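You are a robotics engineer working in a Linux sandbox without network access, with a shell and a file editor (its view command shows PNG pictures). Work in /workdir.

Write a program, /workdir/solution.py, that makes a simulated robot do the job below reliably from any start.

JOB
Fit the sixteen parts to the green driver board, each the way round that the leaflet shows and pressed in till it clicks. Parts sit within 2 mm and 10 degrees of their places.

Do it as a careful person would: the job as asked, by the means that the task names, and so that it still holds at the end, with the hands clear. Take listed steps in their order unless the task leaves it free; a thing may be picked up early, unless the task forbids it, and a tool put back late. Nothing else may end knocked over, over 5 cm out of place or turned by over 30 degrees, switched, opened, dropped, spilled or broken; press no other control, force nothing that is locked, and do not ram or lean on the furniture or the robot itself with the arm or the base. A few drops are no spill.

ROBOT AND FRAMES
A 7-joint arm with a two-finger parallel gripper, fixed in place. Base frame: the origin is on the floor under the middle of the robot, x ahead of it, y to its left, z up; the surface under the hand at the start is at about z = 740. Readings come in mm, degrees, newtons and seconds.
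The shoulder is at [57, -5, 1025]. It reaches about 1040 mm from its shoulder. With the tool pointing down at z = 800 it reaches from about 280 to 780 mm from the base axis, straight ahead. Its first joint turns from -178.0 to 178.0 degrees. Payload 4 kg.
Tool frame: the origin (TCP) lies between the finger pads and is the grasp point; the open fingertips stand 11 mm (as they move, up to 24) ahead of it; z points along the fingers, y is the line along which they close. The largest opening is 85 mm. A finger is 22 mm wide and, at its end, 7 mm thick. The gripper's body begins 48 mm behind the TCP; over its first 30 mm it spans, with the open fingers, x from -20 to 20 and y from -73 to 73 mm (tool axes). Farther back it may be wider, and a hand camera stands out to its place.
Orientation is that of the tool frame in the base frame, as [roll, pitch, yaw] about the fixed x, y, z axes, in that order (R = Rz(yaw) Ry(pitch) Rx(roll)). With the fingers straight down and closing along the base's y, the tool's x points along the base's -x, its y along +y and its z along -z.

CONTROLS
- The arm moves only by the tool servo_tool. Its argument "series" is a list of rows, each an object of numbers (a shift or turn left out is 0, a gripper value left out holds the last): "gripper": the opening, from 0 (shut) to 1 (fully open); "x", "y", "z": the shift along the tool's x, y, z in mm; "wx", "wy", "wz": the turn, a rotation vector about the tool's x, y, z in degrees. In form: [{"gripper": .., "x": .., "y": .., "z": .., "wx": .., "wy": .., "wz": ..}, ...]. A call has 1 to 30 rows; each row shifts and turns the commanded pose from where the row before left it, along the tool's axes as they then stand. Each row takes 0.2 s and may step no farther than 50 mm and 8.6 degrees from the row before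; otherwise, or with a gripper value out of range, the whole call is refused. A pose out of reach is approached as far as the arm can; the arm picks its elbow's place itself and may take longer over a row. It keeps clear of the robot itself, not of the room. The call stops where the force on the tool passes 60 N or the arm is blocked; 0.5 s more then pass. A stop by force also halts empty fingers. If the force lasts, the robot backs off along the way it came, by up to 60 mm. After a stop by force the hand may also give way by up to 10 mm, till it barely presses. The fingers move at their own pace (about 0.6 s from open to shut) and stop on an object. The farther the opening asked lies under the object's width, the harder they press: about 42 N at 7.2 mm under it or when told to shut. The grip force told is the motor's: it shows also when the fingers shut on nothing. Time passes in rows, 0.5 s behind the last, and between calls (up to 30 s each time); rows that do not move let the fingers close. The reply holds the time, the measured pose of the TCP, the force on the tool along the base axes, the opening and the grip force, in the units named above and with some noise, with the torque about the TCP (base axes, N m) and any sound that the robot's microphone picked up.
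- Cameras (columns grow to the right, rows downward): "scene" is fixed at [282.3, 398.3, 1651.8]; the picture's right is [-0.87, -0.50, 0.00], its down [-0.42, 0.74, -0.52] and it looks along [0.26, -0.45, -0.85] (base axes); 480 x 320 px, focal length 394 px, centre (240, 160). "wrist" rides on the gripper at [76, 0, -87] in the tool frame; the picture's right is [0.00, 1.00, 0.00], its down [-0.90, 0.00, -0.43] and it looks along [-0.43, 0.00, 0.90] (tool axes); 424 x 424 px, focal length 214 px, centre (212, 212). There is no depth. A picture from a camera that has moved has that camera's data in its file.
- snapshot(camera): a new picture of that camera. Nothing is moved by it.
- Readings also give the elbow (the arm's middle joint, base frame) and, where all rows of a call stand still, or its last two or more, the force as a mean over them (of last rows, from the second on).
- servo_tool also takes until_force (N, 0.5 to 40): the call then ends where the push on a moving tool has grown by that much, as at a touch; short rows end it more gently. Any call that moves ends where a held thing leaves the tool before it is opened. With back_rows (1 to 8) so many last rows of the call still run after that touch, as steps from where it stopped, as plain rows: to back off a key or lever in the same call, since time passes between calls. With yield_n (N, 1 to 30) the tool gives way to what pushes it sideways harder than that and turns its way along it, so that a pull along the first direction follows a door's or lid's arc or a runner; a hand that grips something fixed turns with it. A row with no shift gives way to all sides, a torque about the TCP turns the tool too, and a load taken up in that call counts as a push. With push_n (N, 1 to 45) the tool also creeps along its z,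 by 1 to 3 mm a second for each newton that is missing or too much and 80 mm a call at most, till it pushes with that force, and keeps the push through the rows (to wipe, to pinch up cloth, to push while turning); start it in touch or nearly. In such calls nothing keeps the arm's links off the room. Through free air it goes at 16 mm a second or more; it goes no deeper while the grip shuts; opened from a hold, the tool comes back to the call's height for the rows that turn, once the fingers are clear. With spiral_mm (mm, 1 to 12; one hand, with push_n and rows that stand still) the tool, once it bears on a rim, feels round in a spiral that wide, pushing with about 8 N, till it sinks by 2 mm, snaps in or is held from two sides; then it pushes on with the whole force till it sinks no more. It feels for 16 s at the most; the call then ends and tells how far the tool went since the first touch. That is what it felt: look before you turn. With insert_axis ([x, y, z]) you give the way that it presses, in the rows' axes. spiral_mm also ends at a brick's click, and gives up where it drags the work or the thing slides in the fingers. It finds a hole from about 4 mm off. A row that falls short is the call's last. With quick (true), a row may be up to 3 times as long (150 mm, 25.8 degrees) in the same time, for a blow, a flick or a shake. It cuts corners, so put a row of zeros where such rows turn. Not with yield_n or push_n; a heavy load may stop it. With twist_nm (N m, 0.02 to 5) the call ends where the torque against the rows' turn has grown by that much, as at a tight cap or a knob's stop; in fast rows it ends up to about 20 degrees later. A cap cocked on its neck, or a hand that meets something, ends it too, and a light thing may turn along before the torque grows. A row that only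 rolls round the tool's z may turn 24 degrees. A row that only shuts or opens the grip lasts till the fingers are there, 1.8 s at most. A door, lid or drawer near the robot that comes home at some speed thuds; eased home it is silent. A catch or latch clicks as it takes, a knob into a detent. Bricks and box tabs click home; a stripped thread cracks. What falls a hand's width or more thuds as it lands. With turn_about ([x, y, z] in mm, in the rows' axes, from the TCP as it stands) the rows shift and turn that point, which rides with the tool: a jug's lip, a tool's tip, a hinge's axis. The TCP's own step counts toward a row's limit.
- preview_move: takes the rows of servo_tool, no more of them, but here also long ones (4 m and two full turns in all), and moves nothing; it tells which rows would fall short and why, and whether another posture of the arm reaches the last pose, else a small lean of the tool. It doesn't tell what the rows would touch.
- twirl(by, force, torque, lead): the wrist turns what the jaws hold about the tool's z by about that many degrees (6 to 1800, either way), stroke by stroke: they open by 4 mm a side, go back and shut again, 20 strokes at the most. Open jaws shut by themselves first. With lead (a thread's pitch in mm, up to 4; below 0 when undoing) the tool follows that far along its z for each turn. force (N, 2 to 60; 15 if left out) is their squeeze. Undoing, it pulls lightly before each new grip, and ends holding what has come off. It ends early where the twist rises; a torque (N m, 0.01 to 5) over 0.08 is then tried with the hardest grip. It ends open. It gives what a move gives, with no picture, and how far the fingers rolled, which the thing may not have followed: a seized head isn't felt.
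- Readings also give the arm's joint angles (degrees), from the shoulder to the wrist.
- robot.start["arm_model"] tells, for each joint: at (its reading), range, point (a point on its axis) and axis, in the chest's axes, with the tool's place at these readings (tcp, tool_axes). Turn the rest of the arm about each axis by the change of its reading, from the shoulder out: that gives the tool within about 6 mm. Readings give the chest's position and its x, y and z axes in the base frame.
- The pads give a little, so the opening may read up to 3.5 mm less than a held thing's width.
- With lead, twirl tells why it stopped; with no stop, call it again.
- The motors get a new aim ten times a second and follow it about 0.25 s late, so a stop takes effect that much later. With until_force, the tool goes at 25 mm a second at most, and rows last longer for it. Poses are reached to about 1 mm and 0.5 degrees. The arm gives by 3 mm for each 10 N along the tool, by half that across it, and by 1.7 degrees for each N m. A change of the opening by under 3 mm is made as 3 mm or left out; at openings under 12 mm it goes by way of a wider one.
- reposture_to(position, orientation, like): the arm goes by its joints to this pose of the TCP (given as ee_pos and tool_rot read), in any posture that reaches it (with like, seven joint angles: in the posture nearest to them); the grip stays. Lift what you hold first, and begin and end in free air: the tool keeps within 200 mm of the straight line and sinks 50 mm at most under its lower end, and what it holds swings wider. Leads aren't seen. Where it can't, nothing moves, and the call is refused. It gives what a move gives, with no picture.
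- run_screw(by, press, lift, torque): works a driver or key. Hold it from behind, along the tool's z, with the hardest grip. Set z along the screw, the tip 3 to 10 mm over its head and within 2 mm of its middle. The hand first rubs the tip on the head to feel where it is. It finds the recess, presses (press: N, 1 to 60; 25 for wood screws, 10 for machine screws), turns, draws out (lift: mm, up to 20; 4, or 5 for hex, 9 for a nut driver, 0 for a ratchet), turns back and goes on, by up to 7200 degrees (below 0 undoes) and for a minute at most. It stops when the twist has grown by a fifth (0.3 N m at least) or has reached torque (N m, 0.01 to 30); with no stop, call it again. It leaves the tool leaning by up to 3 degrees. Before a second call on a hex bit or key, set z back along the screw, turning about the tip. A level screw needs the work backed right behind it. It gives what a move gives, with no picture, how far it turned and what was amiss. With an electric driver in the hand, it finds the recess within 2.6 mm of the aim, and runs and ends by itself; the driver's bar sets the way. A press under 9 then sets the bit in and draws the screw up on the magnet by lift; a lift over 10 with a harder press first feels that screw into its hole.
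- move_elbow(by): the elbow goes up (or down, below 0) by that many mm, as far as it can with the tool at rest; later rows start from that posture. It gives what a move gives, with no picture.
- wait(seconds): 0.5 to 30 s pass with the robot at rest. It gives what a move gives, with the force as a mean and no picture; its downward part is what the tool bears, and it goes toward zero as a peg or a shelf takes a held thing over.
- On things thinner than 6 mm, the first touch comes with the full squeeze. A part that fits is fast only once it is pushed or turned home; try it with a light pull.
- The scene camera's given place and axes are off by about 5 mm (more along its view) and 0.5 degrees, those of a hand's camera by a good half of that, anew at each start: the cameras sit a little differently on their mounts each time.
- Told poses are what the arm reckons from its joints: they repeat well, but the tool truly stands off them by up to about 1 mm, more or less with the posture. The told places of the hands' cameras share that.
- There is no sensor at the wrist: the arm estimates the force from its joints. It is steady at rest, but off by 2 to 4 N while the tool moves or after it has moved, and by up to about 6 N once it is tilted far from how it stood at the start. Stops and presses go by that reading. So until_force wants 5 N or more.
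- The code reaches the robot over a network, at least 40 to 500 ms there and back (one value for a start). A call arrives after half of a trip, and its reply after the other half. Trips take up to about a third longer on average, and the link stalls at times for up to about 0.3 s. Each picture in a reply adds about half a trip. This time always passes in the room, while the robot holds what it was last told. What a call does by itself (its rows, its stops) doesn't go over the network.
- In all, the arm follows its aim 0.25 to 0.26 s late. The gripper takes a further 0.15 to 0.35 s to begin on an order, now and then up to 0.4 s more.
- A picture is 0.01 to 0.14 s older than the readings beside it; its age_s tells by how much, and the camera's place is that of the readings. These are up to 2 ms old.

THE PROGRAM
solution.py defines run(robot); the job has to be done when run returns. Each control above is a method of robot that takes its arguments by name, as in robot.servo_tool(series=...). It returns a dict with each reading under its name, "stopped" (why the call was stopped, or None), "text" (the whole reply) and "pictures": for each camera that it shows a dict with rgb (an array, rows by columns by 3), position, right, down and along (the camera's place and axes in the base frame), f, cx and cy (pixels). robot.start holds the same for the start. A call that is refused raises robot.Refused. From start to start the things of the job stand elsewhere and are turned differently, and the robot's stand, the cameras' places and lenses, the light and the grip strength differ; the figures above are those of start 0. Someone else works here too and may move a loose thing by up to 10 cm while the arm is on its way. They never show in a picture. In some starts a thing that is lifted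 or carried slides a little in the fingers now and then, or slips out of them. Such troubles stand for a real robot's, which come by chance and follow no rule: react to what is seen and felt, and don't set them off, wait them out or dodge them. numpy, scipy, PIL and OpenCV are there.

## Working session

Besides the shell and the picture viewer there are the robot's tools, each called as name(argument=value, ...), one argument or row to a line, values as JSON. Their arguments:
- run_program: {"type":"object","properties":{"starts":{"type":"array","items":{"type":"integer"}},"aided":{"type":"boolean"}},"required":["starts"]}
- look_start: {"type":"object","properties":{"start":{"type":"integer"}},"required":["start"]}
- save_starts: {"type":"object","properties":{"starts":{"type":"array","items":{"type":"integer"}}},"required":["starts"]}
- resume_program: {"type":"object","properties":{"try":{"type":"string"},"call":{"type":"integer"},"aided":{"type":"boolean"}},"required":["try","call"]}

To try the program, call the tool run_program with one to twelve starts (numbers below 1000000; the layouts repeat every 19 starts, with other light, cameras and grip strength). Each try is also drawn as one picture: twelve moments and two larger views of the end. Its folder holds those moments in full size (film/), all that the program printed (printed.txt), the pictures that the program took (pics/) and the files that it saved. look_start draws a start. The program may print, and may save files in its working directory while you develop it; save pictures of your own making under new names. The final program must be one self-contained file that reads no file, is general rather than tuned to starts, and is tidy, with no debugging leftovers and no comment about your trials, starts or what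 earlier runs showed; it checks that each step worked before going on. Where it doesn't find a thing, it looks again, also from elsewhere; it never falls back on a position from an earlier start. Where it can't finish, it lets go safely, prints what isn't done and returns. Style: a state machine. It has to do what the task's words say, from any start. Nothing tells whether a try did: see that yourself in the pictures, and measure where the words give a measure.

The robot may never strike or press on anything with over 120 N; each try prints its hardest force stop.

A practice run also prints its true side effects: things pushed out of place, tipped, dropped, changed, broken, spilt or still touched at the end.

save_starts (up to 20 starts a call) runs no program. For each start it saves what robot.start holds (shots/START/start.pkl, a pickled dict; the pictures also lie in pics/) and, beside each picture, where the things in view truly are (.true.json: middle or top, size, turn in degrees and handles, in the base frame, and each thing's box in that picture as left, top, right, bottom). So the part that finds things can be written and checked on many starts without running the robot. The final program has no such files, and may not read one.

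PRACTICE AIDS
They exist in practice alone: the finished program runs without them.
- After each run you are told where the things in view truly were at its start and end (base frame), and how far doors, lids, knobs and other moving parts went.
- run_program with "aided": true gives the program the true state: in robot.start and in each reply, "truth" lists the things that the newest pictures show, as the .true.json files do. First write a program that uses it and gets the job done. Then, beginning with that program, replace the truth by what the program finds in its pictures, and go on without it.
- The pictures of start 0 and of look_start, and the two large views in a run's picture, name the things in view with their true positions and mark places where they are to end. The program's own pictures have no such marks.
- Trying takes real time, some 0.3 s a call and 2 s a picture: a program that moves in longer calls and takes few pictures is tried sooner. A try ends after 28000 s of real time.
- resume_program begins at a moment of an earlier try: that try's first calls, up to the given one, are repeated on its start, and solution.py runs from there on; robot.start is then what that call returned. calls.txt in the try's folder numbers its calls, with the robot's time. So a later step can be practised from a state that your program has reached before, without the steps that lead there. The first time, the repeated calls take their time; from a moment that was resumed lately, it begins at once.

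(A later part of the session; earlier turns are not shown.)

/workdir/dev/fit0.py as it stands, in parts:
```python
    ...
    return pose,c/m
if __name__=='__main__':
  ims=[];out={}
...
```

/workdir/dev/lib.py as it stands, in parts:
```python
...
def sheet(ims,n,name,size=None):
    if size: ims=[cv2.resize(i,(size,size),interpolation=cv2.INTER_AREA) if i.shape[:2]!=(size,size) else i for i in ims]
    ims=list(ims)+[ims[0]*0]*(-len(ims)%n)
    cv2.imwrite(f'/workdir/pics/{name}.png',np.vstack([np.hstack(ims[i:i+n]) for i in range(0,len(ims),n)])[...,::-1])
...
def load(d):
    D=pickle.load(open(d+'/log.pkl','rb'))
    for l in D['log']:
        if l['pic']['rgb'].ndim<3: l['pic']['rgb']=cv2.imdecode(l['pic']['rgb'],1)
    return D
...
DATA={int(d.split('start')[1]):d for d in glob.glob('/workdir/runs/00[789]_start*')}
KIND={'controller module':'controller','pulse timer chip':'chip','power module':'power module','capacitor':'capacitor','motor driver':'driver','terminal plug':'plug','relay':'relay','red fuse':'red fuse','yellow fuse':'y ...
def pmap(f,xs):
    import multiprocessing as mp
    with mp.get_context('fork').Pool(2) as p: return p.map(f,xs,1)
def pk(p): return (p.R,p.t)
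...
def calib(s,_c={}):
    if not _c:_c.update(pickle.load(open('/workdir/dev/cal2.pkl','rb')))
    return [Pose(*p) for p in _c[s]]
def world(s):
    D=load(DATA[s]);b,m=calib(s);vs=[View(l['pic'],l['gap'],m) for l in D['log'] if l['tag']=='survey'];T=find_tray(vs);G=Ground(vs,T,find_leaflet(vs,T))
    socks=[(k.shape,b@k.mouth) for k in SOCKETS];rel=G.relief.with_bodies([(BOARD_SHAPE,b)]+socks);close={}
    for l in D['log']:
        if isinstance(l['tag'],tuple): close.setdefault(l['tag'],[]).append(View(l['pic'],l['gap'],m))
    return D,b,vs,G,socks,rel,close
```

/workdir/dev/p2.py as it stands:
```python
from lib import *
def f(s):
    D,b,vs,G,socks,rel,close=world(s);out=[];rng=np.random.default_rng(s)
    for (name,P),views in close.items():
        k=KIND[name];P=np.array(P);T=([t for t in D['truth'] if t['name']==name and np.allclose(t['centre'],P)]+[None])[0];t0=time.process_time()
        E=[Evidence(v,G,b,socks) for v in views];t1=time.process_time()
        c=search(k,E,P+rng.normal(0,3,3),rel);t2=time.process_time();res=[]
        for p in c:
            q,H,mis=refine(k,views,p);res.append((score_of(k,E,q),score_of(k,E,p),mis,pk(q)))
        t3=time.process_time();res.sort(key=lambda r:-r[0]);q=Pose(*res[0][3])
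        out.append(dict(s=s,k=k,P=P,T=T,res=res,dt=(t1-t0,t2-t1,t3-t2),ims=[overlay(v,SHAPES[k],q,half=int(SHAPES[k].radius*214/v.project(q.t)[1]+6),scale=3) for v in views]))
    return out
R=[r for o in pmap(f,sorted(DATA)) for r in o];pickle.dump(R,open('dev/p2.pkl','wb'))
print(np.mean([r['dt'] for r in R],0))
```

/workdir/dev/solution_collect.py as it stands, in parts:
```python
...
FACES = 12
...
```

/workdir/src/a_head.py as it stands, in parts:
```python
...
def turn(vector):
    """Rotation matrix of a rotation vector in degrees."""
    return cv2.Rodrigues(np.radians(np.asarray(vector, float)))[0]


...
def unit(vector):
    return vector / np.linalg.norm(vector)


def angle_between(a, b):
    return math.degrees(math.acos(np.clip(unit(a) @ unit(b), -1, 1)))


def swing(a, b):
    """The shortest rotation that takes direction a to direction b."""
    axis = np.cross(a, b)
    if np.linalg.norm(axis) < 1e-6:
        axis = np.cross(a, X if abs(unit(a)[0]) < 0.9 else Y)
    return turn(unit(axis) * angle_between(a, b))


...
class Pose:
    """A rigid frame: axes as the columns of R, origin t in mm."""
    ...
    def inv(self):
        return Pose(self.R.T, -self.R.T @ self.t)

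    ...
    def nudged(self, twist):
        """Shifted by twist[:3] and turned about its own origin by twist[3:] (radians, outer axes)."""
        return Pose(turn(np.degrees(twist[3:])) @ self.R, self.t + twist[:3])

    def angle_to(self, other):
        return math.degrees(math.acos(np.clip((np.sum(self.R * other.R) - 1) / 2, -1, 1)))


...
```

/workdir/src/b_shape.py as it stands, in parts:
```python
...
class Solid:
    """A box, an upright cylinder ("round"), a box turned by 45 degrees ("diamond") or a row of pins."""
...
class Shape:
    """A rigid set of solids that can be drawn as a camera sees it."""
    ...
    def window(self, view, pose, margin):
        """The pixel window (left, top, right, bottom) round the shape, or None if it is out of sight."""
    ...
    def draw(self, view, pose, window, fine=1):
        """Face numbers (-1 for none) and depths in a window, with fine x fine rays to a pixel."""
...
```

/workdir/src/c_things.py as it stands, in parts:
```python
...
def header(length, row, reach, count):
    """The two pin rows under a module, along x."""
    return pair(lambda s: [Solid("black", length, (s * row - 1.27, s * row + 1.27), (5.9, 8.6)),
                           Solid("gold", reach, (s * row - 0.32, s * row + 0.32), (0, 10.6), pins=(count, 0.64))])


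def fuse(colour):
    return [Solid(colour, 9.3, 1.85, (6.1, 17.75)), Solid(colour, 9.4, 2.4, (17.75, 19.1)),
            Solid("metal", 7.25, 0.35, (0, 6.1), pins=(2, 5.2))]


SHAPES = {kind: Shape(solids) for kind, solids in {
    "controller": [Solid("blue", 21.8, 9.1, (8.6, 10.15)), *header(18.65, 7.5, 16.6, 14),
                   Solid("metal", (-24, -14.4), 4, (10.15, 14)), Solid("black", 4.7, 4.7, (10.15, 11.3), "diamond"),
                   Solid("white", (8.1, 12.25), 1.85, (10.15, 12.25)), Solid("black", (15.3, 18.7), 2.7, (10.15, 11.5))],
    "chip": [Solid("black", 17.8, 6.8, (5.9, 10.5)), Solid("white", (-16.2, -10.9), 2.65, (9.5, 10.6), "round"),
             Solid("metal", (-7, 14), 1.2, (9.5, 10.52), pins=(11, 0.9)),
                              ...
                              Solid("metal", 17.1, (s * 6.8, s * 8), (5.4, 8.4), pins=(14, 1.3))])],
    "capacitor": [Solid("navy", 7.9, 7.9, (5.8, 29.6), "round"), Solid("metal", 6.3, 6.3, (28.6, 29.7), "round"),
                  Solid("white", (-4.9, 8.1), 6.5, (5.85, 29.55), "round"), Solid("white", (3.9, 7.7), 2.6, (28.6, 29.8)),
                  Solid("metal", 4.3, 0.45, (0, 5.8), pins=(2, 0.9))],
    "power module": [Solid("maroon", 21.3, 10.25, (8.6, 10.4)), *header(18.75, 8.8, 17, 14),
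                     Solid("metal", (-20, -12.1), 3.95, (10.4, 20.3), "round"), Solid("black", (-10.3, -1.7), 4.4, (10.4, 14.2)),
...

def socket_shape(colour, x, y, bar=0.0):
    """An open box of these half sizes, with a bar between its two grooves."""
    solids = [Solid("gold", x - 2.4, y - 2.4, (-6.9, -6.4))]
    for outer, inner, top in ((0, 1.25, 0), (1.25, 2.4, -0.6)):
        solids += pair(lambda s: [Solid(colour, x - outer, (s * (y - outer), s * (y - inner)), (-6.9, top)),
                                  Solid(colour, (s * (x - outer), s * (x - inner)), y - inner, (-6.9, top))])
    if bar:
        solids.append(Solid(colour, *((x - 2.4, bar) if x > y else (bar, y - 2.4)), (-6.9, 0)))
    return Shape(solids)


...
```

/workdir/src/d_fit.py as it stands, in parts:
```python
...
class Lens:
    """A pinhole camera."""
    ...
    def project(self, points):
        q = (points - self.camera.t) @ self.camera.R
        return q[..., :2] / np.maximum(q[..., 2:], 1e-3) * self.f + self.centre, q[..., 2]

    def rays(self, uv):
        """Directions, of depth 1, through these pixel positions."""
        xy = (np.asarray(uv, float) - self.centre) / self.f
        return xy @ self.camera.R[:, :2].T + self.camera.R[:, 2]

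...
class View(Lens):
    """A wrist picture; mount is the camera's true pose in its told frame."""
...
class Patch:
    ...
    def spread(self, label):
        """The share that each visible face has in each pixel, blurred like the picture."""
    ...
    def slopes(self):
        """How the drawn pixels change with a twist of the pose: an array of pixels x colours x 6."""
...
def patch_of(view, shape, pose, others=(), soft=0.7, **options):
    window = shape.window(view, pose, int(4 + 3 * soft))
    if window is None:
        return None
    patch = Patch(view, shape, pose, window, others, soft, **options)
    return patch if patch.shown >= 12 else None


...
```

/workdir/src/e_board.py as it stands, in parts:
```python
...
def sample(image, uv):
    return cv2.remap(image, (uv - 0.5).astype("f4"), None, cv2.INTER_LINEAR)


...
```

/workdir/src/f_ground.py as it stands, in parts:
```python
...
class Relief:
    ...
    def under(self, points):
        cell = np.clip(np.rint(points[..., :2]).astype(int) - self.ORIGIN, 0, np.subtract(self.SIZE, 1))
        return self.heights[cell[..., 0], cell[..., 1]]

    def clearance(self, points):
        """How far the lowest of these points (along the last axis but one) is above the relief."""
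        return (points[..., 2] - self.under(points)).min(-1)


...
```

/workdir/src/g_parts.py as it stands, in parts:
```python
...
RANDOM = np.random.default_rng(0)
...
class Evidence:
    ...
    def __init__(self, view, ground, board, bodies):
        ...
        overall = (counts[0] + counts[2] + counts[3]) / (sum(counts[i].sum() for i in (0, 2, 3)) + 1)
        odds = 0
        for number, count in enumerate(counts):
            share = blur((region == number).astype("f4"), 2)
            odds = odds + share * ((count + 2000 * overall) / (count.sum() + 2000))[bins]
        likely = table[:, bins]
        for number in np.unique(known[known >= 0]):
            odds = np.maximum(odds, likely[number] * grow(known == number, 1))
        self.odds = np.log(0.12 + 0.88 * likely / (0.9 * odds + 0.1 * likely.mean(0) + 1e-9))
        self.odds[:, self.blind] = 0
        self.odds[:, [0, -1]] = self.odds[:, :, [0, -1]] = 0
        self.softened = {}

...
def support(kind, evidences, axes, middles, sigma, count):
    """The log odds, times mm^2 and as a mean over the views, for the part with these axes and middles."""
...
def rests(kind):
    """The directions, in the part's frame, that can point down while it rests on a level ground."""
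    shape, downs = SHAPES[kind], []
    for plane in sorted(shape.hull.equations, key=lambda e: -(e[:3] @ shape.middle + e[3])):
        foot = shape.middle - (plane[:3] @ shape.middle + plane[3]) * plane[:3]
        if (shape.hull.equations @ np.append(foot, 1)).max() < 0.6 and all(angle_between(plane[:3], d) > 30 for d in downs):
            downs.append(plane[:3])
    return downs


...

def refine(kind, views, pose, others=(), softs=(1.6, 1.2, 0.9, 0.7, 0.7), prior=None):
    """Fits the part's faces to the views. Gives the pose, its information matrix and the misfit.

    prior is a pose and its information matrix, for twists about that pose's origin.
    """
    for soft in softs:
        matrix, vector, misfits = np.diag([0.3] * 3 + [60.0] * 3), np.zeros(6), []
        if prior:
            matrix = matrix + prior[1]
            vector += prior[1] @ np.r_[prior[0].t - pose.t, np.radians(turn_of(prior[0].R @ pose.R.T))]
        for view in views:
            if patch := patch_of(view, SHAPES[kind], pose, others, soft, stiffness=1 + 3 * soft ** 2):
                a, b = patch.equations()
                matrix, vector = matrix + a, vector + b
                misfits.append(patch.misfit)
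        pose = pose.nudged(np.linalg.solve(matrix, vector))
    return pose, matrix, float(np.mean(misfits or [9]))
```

View /workdir/pics/a.png

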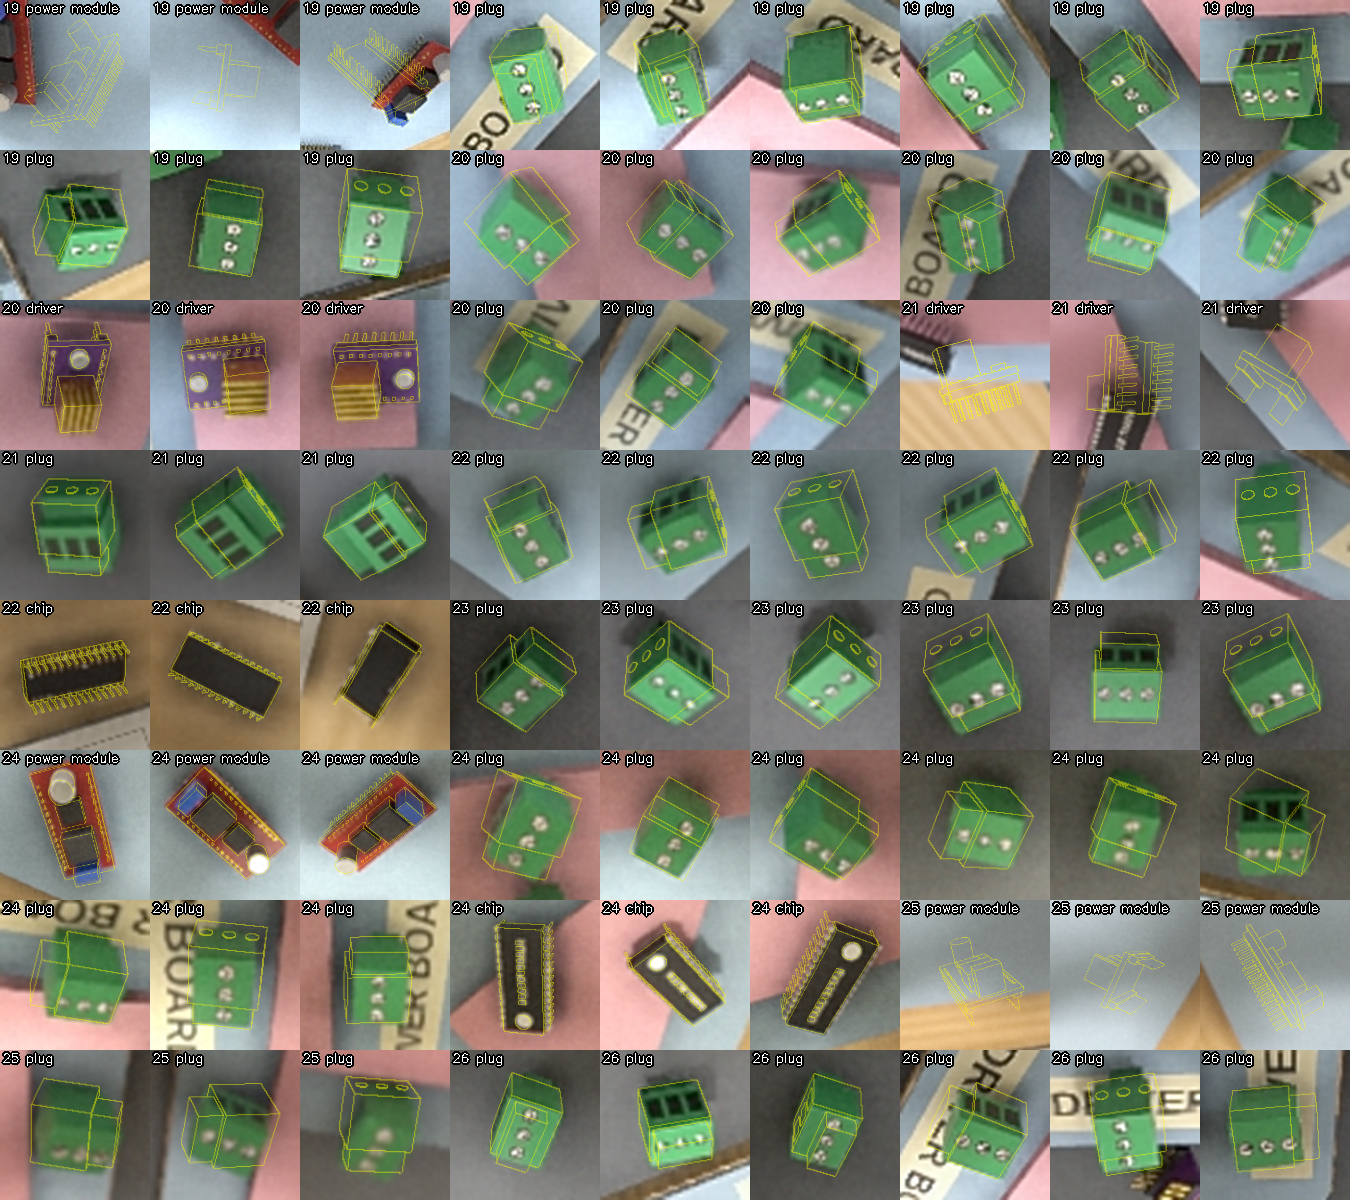

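```bash
cd /workdir && python3 - <<'E'
p='src/g_parts.py';s=open(p).read()
s=s.replace("self.odds = np.log(0.12 + 0.88 * likely / (0.9 * odds + 0.1 * likely.mean(0) + 1e-9))","self.odds = np.minimum(np.log(0.1 + 0.9 * likely / (0.9 * odds + 0.1 * likely.mean(0) + 1e-9)), 2.3)")
s=s.replace("    return downs\n","    return np.array(downs)\n")
a=s.index('FLIPS = ');b=s.index('def refine')
s=s[:a]+'''CUBE_TURNS = Rotation.create_group("O").as_matrix()


def strain(kind, axes, middles, relief):
    """The share of their support that poses lose by floating, sinking in or not resting on a face."""
    shape = SHAPES[kind]
    tips = (shape.tips - shape.middle) @ axes.transpose(0, 2, 1) + middles[:, None]
    floor = relief.under(tips)
    level = np.ptp(floor, axis=1) < 1
    gap = np.abs((tips[..., 2] - floor).min(1))
    lean = np.degrees(np.arccos(np.minimum(-axes[:, 2] @ rests(kind).T, 1).max(1)))
    if kind == "capacitor":
        lean = np.minimum(lean, np.degrees(np.arcsin(np.minimum(np.abs(axes[:, 2, 2]), 1))))
    return np.where(level, 0.02, 0.008) * np.clip(gap - 0.7, 0, 5) + np.where(level, 0.008, 0.001) * np.clip(lean - 1, 0, 15)


def climb(kind, evidences, relief, axes, middles, stages):
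    """Random hill climbing on many poses at once. Gives the distinct ones, the best first, with their scores."""
    for parents, shift, angle, sigma, count in stages:
        axes, middles = axes[:parents], middles[:parents]
        for _ in range(2):
            children = 5 + 150 // len(axes)
            noise = RANDOM.normal(size=(len(axes), children, 6)) * (np.arange(children) > 0)[:, None]
            noise[:, ::2, 2:5] *= 0.2
            tried_axes = Rotation.from_rotvec(noise[..., 3:].reshape(-1, 3) * angle, degrees=True).as_matrix() @ np.repeat(axes, children, 0)
            tried_middles = (middles[:, None] + noise[..., :3] * shift).reshape(-1, 3)
            scores = support(kind, evidences, tried_axes, tried_middles, sigma, count)
            scores -= np.abs(scores) * strain(kind, tried_axes, tried_middles, relief)
            best = scores.reshape(-1, children).argmax(1) + children * np.arange(len(axes))
            best = best[np.argsort(-scores[best])]
            axes, middles, scores = tried_axes[best], tried_middles[best], scores[best]
        likeness = np.max([np.einsum("aij,bij->ab", axes, axes @ twin) for twin in twins(kind)], 0)
        alike = np.triu(likeness > 1 + 2 * math.cos(math.radians(14)), 1).any(0)
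        axes, middles, scores = axes[~alike], middles[~alike], scores[~alike]
    return axes, middles, scores


def settled(kind, axes, middles, relief):
    """The middles at which parts with these axes touch the relief."""
    tips = (SHAPES[kind].tips - SHAPES[kind].middle) @ axes.transpose(0, 2, 1) + middles[:, None]
    return middles - np.clip(relief.clearance(tips), -30, 30)[:, None] * Z


def search(kind, evidences, place, relief):
    """Likely axes and middles of this kind of part near a place, the best first, with their scores."""
    axes = np.array([turn(yaw * Z) @ swing(down, -Z) for down in rests(kind) for yaw in range(0, 360, 24)])
    middles = settled(kind, axes, np.tile(place, (len(axes), 1)), relief)
    return climb(kind, evidences, relief, axes, middles, ((200, 4, 6, 2.5, 40), (50, 3, 9, 2.5, 55), (24, 2, 8, 1.2, 89), (12, 1.2, 5, 1.2, 89)))


def locate(kind, evidences, axes, middles, relief, others):
    """Tries the best poses of a search every way round and fits them to the views. Gives sightings, the best first."""
    shape, views = SHAPES[kind], [evidence.view for evidence in evidences]
    turns = [turn(roll * Z) @ flip for roll in range(0, 360, 30) for flip in (np.eye(3), turn(180 * X))] if kind == "capacitor" else CUBE_TURNS
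    turned, places = (axes[:2, None] @ turns).reshape(-1, 3, 3), np.repeat(middles[:2], len(turns), 0)
    axes, middles = np.vstack([axes, turned]), np.vstack([middles, (places + settled(kind, turned, places, relief)) / 2])
    axes, middles, scores = climb(kind, evidences, relief, axes, middles, ((99, 1.2, 4, 1.2, 89), (28, 0.8, 4, 0.6, 144), (20, 0.4, 2, 0.6, 144)))
    poses = [Pose(R, t - R @ shape.middle) for R, t, score in zip(axes, middles, scores) if score >= scores[0] - 0.2 * abs(scores[0])]
    for count, softs in ((12, (1.6, 1.1, 0.8)), (3, (1.4, 1.0, 0.8, 0.7, 0.7))):
        sightings = [Sighting(kind, *refine(kind, views, pose, others, softs), evidences, relief) for pose in poses[:count]]
        sightings.sort(key=lambda s: -s.rating)
        poses = [s.pose for i, s in enumerate(sightings) if not any(s.matches(other) for other in sightings[:i])]
    return sightings


class Sighting:
    """A part as the pictures show it: its pose, how well that is known and how well it fits."""

    def __init__(self, kind, pose, information, misfit, evidences, relief):
        self.kind, self.pose, self.information, self.misfit = kind, pose, information, misfit
        self.shape, self.middle = SHAPES[kind], pose @ SHAPES[kind].middle
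        self.support = float(support(kind, evidences, pose.R[None], self.middle[None], 0.6, 360)[0])
        self.rating = self.support * (1 - strain(kind, pose.R[None], self.middle[None], relief)[0] / 2) * (0.2 / (misfit + 0.03)) ** 0.25

    def matches(self, other):
        return min(self.pose.angle_to(other.pose @ Pose(twin)) for twin in twins(self.kind)) < 14


'''+s[b:]
open(p,'w').write(s)
p='src/c_things.py';s=open(p).read()
s=s.replace('''def socket_shape(''','''def twins(kind):
    """The turns of a part after which it looks and fits the same."""
    return [np.eye(3), turn(180 * Z)] if kind in ("relay", "yellow fuse", "red fuse") else [np.eye(3)]


def socket_shape(''')
open(p,'w').write(s)
p='dev/p2.py';s=open(p).read()
a=s.index('        c=search(');b=s.index('        out.append')
s=s[:a]+'''        c=search(k,E,P+rng.normal(0,3,3),rel);t2=time.process_time()
        res=[(x.rating,x.support,x.misfit,pk(x.pose)) for x in locate(k,E,*c[:2],rel,socks)];t3=time.process_time();q=Pose(*res[0][3])
'''+s[b:]
s=s.replace("        k=KIND[name];","        k=KIND[name]\n        if len(sys.argv)>1 and k not in sys.argv[1:]:continue\n        ")
open(p,'w').write(s)
E
python3 dev/p2.py; python3 dev/p3.py
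```

```text
[0.24 0.08 0.2 ]
19 power module [ -8.42 -14.83  10.99] tilt 90 0 132 [[-997.18, -1246.99, 0.32], [-1012.39, -1249.0, 0.41], [-1053.62, -1179.48, 0.22]]
21 driver [ 3.37 20.53  2.13] tilt 80 0 51 [[-443.07, -560.41, 0.47], [-464.74, -614.97, 0.56], [-478.22, -592.91, 0.42]]
24 power module [-2.35 -0.67 -4.3 ] tilt 2 0 0 [[1004.1, 1280.2, 0.41]]
24 chip [-1.27 -1.43 -3.6 ] tilt 2 0 0 [[793.1, 877.71, 0.25], [591.18, 795.6, 0.63], [565.98, 761.91, 0.63]]
25 power module [ 0.45  8.28 10.78] tilt 111 0 -28 [[-995.66, -1016.28, 0.15], [-1132.2, -1161.64, 0.15], [-1134.55, -1235.45, 0.18]]
28 chip [-5.83 -1.48 -5.28] tilt 138 0 5 [[616.32, 841.28, 0.59], [613.59, 828.53, 0.56], [488.61, 730.4, 0.6]]
29 capacitor [ 2.36 -4.96 -0.33] tilt 89 90 0 [[362.66, 380.03, 0.21], [355.26, 382.43, 0.24], [325.2, 351.51, 0.24]]
30 red fuse [ 0.13 -4.58 -5.22] tilt 63 134 0 [[360.29, 400.73, 0.27], [279.45, 316.37, 0.29]]
30 plug [ 0.1   7.56 -0.46] tilt 10 0 46 [[-749.24, -636.63, 0.06], [-756.7, -648.2, 0.06], [-788.24, -675.18, 0.05]]
32 plug [2.18 4.55 2.1 ] tilt 89 90 0 [[678.16, 705.66, 0.2], [568.78, 667.42, 0.33], [566.55, 715.03, 0.47]]
32 plug [ -2.43 -21.7    6.96] tilt 88 0 86 [[888.98, 821.27, 0.11], [759.69, 828.66, 0.24], [652.88, 747.16, 0.31]]
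34 driver [-1.94 -1.93  3.63] tilt 105 107 0 [[94.54, 102.17, 0.21], [87.81, 117.57, 0.37]]
35 plug [ 0.56 -1.1  -0.35] tilt 83 90 0 [[535.69, 726.94, 0.57], [482.93, 681.12, 0.64], [475.99, 683.49, 0.55]]
red fu 18 sd [0.71 0.58 0.58 1.38 0.  ] z 0.5 score [431. 600.] gain 20.0 mis [0.14 0.26] margin [0.19 0.31 1.  ]
relay 38 sd [0.69 0.53 0.73 0.7  0.43] z -0.5 score [ 906. 1351.] gain 12.0 mis [0.16 0.27] margin [0.31 0.4  1.  ]
capaci 18 sd [0.75 0.65 0.54 0.89 0.  ] z -0.2 score [377. 656.] gain 5.0 mis [0.14 0.31] margin [0.01 0.07 0.13]
contro 19 sd [0.53 0.64 0.58 0.7  0.3 ] z -0.3 score [ 634. 1058.] gain -111.0 mis [0.27 0.47] margin [1. 1. 1.]
driver 73 sd [0.52 0.59 0.75 0.97 0.76] z 0.2 score [ 96. 315.] gain -30.0 mis [0.27 0.49] margin [0.34 1.   1.  ]
plug 71 sd [0.51 0.67 0.64 0.75 0.67] z 0.1 score [496. 659.] gain 38.0 mis [0.12 0.28] margin [0.03 0.09 0.18]
chip 17 sd [0.66 0.76 0.77 1.79 0.48] z 0.1 score [453. 696.] gain -55.0 mis [0.24 0.51] margin [0.02 0.12 0.18]
power  16 sd [0.6  0.49 0.64 0.82 0.35] z -0.2 score [ 885. 1165.] gain -94.0 mis [0.25 0.46] margin [1. 1. 1.]
yellow 2 sd [0.42 0.34 0.65 2.1  0.  ] z -0.8 score [413. 448.] gain -33.0 mis [0.24 0.28] margin [1. 1. 1.]
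```

View /workdir/pics/a.png

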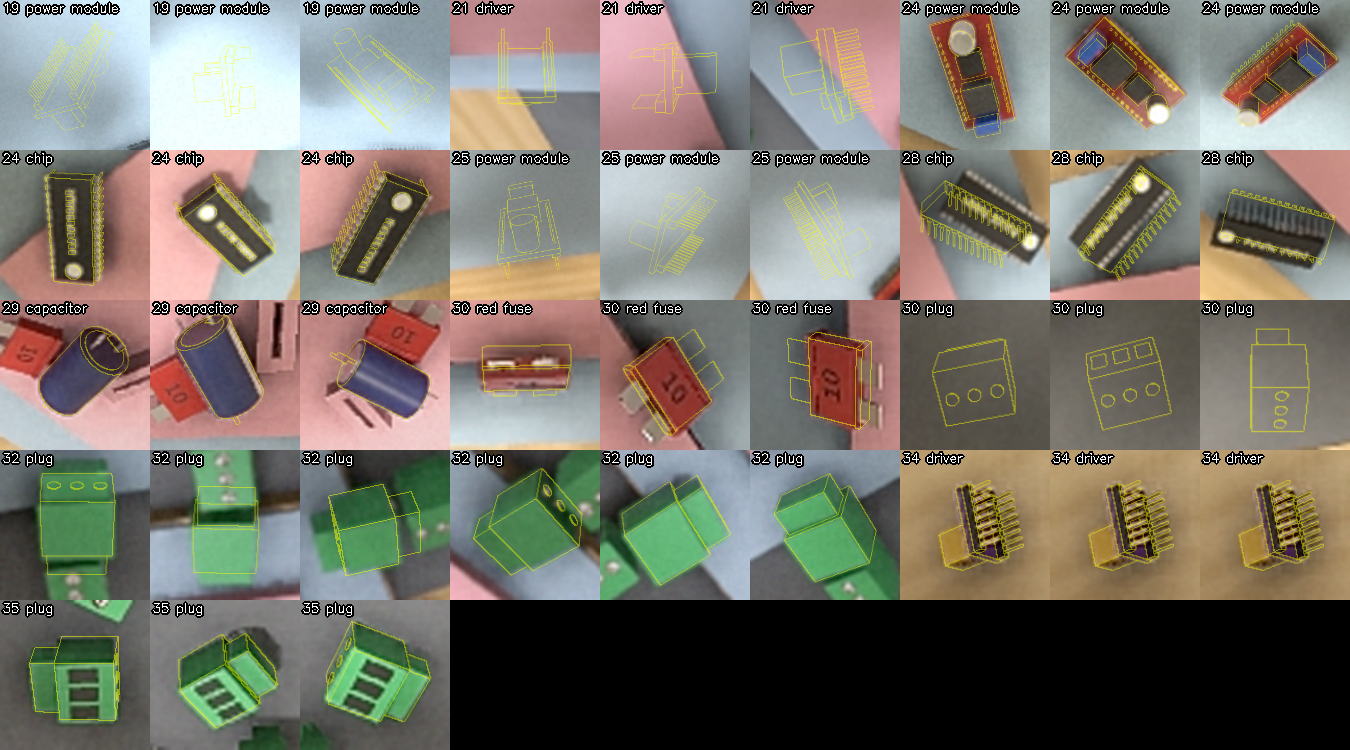

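```bash
cd /workdir
cat > dev/p6.py <<'E'
from lib import *
R=pickle.load(open('dev/p2.pkl','rb'))
def good(r):
    k=r['k'];q=Pose(*r['res'][0][3]);T=r['T'];tilt=angle_between(q.R[:,2],Z);e=q@SHAPES[k].middle-r['P']
    if r['s'] in(22,24):return False
    if not T: return r['res'][0][2]<.3
    return np.linalg.norm(e)<2.8 and abs(tilt-T['tilt'])<8
def f(s):
    D,b,vs,G,socks,rel,close=world(s);out=[]
    for r in R:
        if r['s']==s and good(r):
            views=[v for (n,P),v in close.items() if np.allclose(P,r['P'])][0]
            out.append(dict(s=s,k=r['k'].replace('yellow','red'),k0=r['k'],T=r['T'],pose=r['res'][0][3],z=float(rel.under(Pose(*r['res'][0][3])@SHAPES[r['k']].middle)),views=[(dict(rgb=v.rgb,position=v.told.t,right=v.told.R[:,0],down=v.told.R[:,1],along=v.told.R[:,2],f=v.f,cx=212,cy=212),v.gap) for v in views]))
    return out
if __name__=='__main__':
    O=[r for o in pmap(f,sorted(DATA)) for r in o]
    for o in O:
        for v in o['views']: v[0]['rgb']=cv2.imencode('.png',v[0]['rgb'])[1]
    pickle.dump(O,open('dev/inst.pkl','wb'))
E
python3 dev/p6.py; cat >> dev/lib.py <<'E'
def instances(kind):
    M={}
    for o in pickle.load(open('/workdir/dev/inst.pkl','rb')):
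        if o['k']==kind:
            m=M.setdefault(o['s'],calib(o['s'])[1]);yield o,[View({**p,'rgb':cv2.imdecode(p['rgb'],1)},g,m) for p,g in o['views']],Pose(*o['pose'])
E
cat > dev/p7.py <<'E'
from lib import *
def f(k):
    sh=SHAPES[k];sc=7;n=int(sh.radius*1.9*sc);faces=[]
    for d,up in ((Z,Y),(-Y,Z),(X,Z),(-Z,Y)):
        L=Lens(Pose(np.c_[np.cross(up,d),-up,-d],sh.middle+d*1000),1000*sc,(n,n));lab,dep=sh.draw(L,Pose(),(0,0,n,n))
        idx=ndimage.distance_transform_edt(lab<0,return_distances=False,return_indices=True);dep=dep[idx[0],idx[1]]
        P=L.camera.t+L.rays(np.dstack(np.meshgrid(np.arange(n),np.arange(n)))+.5)*dep[...,None];faces.append([d,P,lab,0,1e-6])
    for o,views,q in instances(k):
        for v in views:
            w=sh.window(v,q,3)
            if w is None:continue
            D=np.full((424,424),1e4,'f4');D[w[1]:w[3],w[0]:w[2]]=np.minimum(sh.draw(v,q,w)[1],1e4);ray=unit(q.R.T@(v.camera.t-q.t))
            for F in faces:
                c=ray@F[0]
                if c<.35:continue
                uv,dd=v.project(q@F[1]);ww=(sample(D,uv)>dd-2.5)*c**4*(120/dd.mean())**4
                F[3]=F[3]+ww[...,None]*cv2.remap(v.rgb.astype('f4'),(uv-.5).astype('f4'),None,cv2.INTER_CUBIC);F[4]=F[4]+ww[...,None]
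    ims=[]
    for d,P,lab,a,w in faces:
        im=(255*np.clip(a/w/255*np.ones((n,n,3)),0,1)**.7).astype('u1');so=np.where(lab<0,-1,lab//FACES);e=(so!=np.roll(so,1,0))|(so!=np.roll(so,1,1));im[e]=im[e]*.6+np.array([255,255,0])*.4;ims.append(cv2.resize(im,(300,300),interpolation=cv2.INTER_AREA))
    return ims
ks=sys.argv[1:]
sheet([i for ims in pmap(f,ks) for i in ims],4,'a')
E
python3 dev/p7.py plug capacitor relay "red fuse"
```

```text
(no output)
```

View /workdir/pics/a.png

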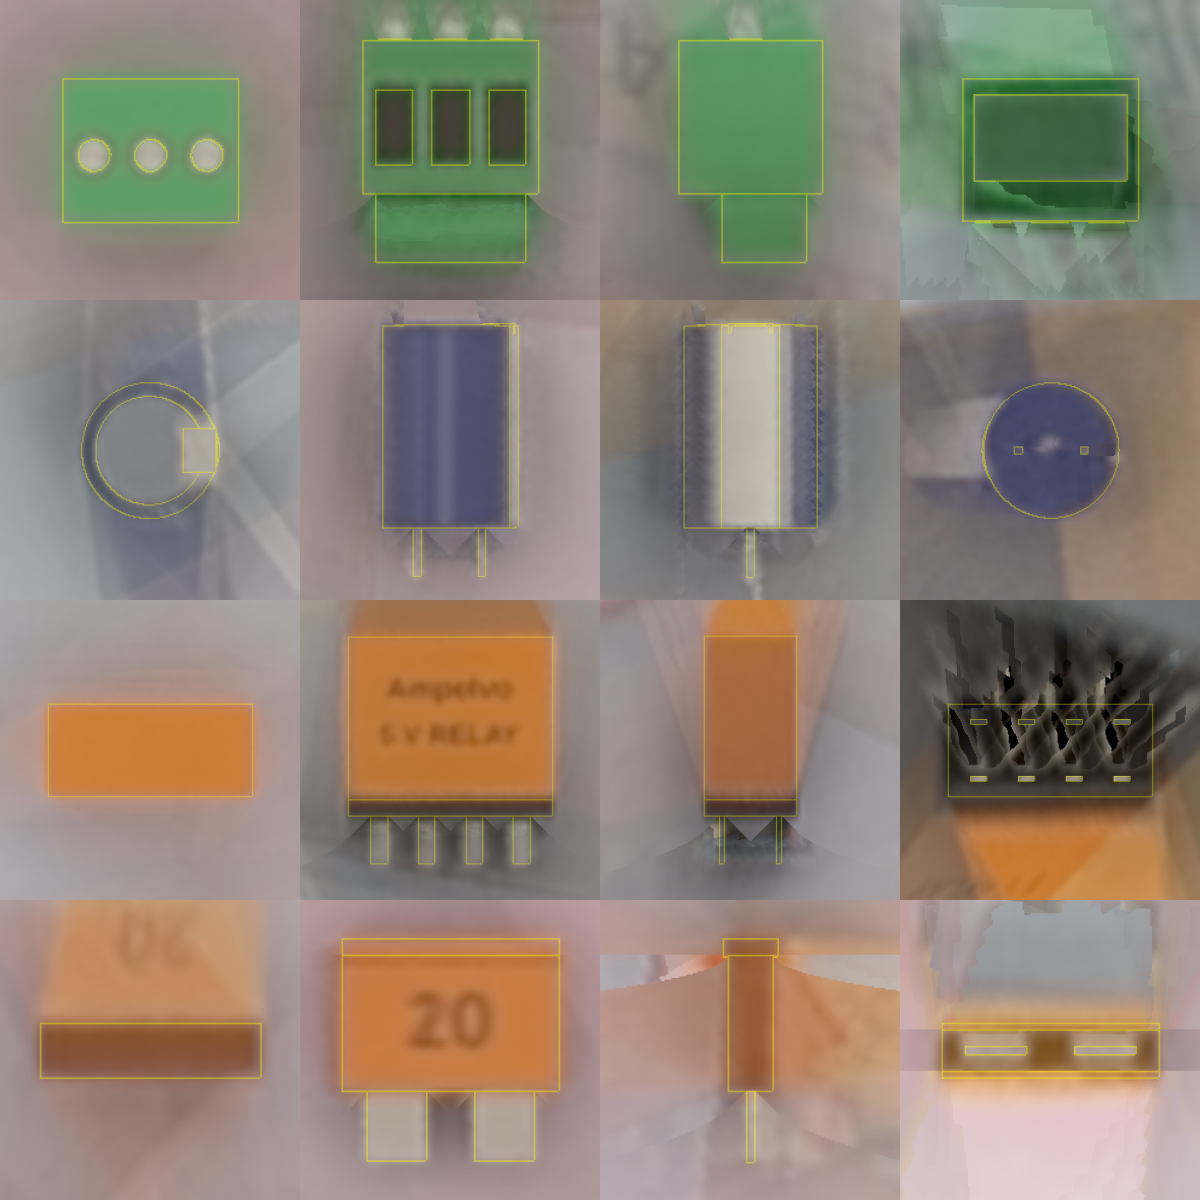

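```bash
cd /workdir && cat > dev/p8.py <<'E'
from lib import *
import re
src=open('src/c_things.py').read()
def text_of(k):
    if k=='red fuse':
        a=src.index('return [Solid(colour, 9')+7;return a,src.index('\n\n',a)
    a=src.index('"%s": ['%k)+len(k)+4;b=min(x for x in (src.find('],\n    "',a),) if x>0)+1;return a,b
def f(k):
    a,b=text_of(k);T=src[a:b];ms=[m for m in re.finditer(r'(?<![\w.])\d+(\.\d+)?',T) if m.group()!='0' and not T[:m.start()].endswith('pins=(') and not re.match(r'\)\,\n',T[m.end():m.end()+3]) or '.' in m.group()]
    ms=[m for m in ms if not (m.group() in('14','8','4','3','2','11') and (T[:m.start()].endswith('pins=(') or 'header(' in T[max(m.start()-26,0):m.start()]))]
    vals=sorted({(m.group(),) for m in ms});p0=np.array([float(v[0]) for v in vals]);idx=[vals.index((m.group(),)) for m in ms]
    def txt(p,fmt='%.4f'):
        o=T
        for m,i in list(zip(ms,idx))[::-1]: o=o[:m.start()]+(fmt%p[i] if fmt else '%g'%round(p[i],2))+o[m.end():]
        return o
    build=lambda p:Shape(eval(txt(p),{**globals(),'colour':'red'}))
    inst=[[vs,q,o] for o,vs,q in instances(k)];rng=np.random.default_rng(0)
    inst.sort(key=lambda i:-(i[2]['T'] or {'tilt':0})['tilt']);inst=inst[:26];p=p0.copy();n=len(p)
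    for it in range(3):
        sh=build(p);d=.2;var=[[build(p+s*d*np.eye(n)[j]) for s in(1,-1)] for j in range(n)];HH=np.eye(n)*25;gg=(p0-p)*25;back=[];c=[]
        for views,pose,o in inst:
            H=np.zeros((n+6,n+6));g=np.zeros(n+6);H[:6,:6]=np.diag([.05]*3+[20.]*3)
            for v in views:
                q=patch_of(v,sh,pose,soft=.6,fine=3)
                if not q: continue
                J=[]
                for A,B in var:
                    la,lb=(s.draw(v,pose,q.window,3)[0] for s in (A,B));la,lb=(np.where(np.isin(l,q.faces)|(l<0),l,x) for l,x in ((la,lb),(lb,la)))
                    ds=(q.spread(la)-q.spread(lb))[q.used]/(2*d);J.append(ds@q.colours-ds.sum(1)[:,None]*q.backdrop[q.used])
                J=np.concatenate([q.slopes(),np.stack(J,-1)],-1);S=q.shares[q.used];J=J.reshape(len(S),-1);J=(J-S@(q.solver@(S.T@J))).reshape(len(S),3,-1)
                W=(J*(q.weight/900)[:,None,None]).reshape(-1,n+6);H+=W.T@J.reshape(-1,n+6);g+=W.T@q.error.ravel();c.append(q.misfit)
            Hi=np.linalg.inv(H[:6,:6]);HH+=H[6:,6:]-H[6:,:6]@Hi@H[:6,6:];gg+=g[6:]-H[6:,:6]@Hi@g[:6];back.append((Hi,g[:6],H[:6,6:]))
        dx=np.clip(np.linalg.solve(HH,gg)*1.2,-.6,.6);p+=dx
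        for I,(Hi,g,B) in zip(inst,back): I[1]=I[1].nudged(Hi@(g-B@dx))
        if it==0:c0=np.mean(c)
    up=[q.t[2]-o['z'] for _,q,o in inst if o['T'] and o['T']['tilt']==0]
    print(k,round(c0,3),round(np.mean(c),3),'z0',np.round(np.median(up),2) if up else None,[(v[0],round(x-y,2)) for v,x,y in zip(vals,p.tolist(),p0.tolist()) if abs(x-y)>.15],'\n',txt(p,None),flush=True)
pmap(f,sys.argv[1:])
E
python3 - <<'E'
p='/workdir/src/c_things.py';s=open(p).read()
a=s.index('    "capacitor": [');b=s.index('    "power module": [')
s=s[:a]+'''    "capacitor": [Solid("navy", 7.9, 7.9, (5.8, 29.6), "round"), Solid("metal", 6.3, 6.3, (28, 29.8), "round"),
                  Solid("white", (-5.5, 8.1), 6.8, (5.9, 29.5), "round"), Solid("white", (3.9, 7.7), 2.6, (28, 29.9)),
                  Solid("metal", 4.3, 0.45, (0, 5.8), pins=(2, 0.9))],
'''+s[b:]
open(p,'w').write(s)
E
time python3 dev/p8.py controller chip capacitor "power module" driver plug relay "red fuse"
```

```text
chip 0.28 0.258 z0 0.16 [('0.5', 0.63), ('0.9', 0.5), ('10.5', -0.33), ('10.52', 0.4), ('14', 0.19), ('16.2', -0.16), ('7', 0.24), ('7.6', 0.18), ('8.4', 0.25), ('9.5', 0.35)] 
 [Solid("black", 17.79, 6.92, (5.97, 10.17)), Solid("white", (-16.04, -10.95), 2.65, (9.85, 10.7), "round"),
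             Solid("metal", (-7.24, 14.19), 1.1, (9.85, 10.92), pins=(11, 1.4)),
             *pair(lambda s: [Solid("metal", 16.63, (s * 7.78, s * 8.09), (0, 5.97), pins=(14, 1.13)),
                              Solid("metal", 17.18, (s * 6.92, s * 8.09), (5.38, 8.65), pins=(14, 1.38))])]
controller 0.289 0.286 z0 -0.1 [('11.5', -0.21), ('14', -0.19), ('24', -0.2), ('8.6', -0.23)] 
 [Solid("blue", 21.71, 8.98, (8.37, 10.09)), *header(18.64, 7.6, 16.65, 14),
                   Solid("metal", (-23.8, -14.39), 4.02, (10.09, 13.81)), Solid("black", 4.74, 4.74, (10.09, 11.17), "diamond"),
                   Solid("white", (8, 12.11), 1.85, (10.09, 12.11)), Solid("black", (15.15, 18.85), 2.74, (10.09, 11.29))]
capacitor 0.193 0.176 z0 None [('0.9', -0.54), ('2.6', 0.26), ('4.3', -0.4), ('5.5', -0.75), ('5.8', 0.2), ('5.9', 0.21)] 
 [Solid("navy", 7.81, 7.81, (6, 29.57), "round"), Solid("metal", 6.39, 6.39, (27.97, 29.84), "round"),
                  Solid("white", (-4.75, 8.14), 6.8, (6.11, 29.54), "round"), Solid("white", (3.8, 7.58), 2.86, (27.97, 29.91)),
                  Solid("metal", 3.9, 0.56, (0, 6), pins=(2, 0.36))]
power module 0.277 0.269 z0 0.09 [('1.15', -0.16), ('1.7', -0.41), ('10.3', 0.2), ('15', -0.22), ('17', -0.16), ('20.3', -0.3), ('21.3', -0.18)] 
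 [Solid("maroon", 21.12, 10.13, (8.53, 10.38)), *header(18.64, 8.82, 16.84, 14),
                     Solid("metal", (-20.12, -11.99), 3.95, (10.38, 20), "round"), Solid("black", (-10.5, -1.29), 4.42, (10.38, 14.19)),
                     Solid("black", (0.99, 13.04), 5.82, (10.38, 17.01)), Solid("blue", (14.78, 19.62), 4.64, (10.38, 20.09))]
driver 0.278 0.262 z0 -0.27 [('0.3', 0.19), ('0.64', 0.44), ('12.3', -0.21), ('4.8', -0.18), ('5', 0.17), ('7.7', -0.22), ('8.5', -0.29), ('8.9', -0.18), ('9.2', 0.16), ('9.7', 0.2)] 
 [Solid("purple", 7.48, 10.04, (8.45, 10.27)), Solid("gold", 4.73, (-0.49, 9.36), (10.27, 20.64)),
               Solid("white", 2.16, (-8.72, -4.62), (10.27, 12.09), "round"),
               *pair(lambda s: [Solid("black", (s * 5.17, s * 7.54), 9.9, (6.01, 8.45)),
                                Solid("gold", (s * 5.91, s * 6.64), 8.21, (0, 10.65), pins=(8, 1.08))])]
relay 0.176 0.166 z0 -0.35 [('11.1', -0.15), ('2.3', 0.35), ('4.25', -0.23), ('6.4', -0.15), ('6.7', -0.47), ('8.9', 0.43)] 
 [Solid("orange", 14.19, 6.25, (9.33, 31.74)), Solid("black", 14.19, 6.25, (6.23, 9.33)),
              *pair(lambda s: [Solid("metal", 10.95, (s * 3.74, s * 4.02), (0, 6.23), pins=(4, 2.65))])]
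plug 0.159 0.153 z0 0.06 [('15.3', 0.66), ('19.9', 0.19), ('3.3', 0.34), ('7.4', 0.27), ('7.5', -0.22), ('8.7', 0.28)] 
 [Solid("green", 7.78, (-7.28, 5.3), (6.14, 19.69)), Solid("green", 6.78, 3.83, (0, 6.14)),
             Solid("black", 6.83, (-7.69, -7.67), (8.98, 15.96), pins=(3, 3.64)),
             *[Solid("metal", (x - 1.49, x + 1.49), (-2.92, -0.12), (18.7, 20.09), "round") for x in (-5.03, 0, 5.03)]]
red fuse 0.189 0.186 z0 None [('17.75', -0.18)] 
 [Solid(colour, 9.39, 1.75, (6.1, 17.57)), Solid(colour, 9.43, 2.42, (17.57, 18.95)),
            Solid("metal", 7.28, 0.34, (0, 6.1), pins=(2, 5.19))]
real	0m43.458s
user	1m22.057s
sys	0m0.752s
```

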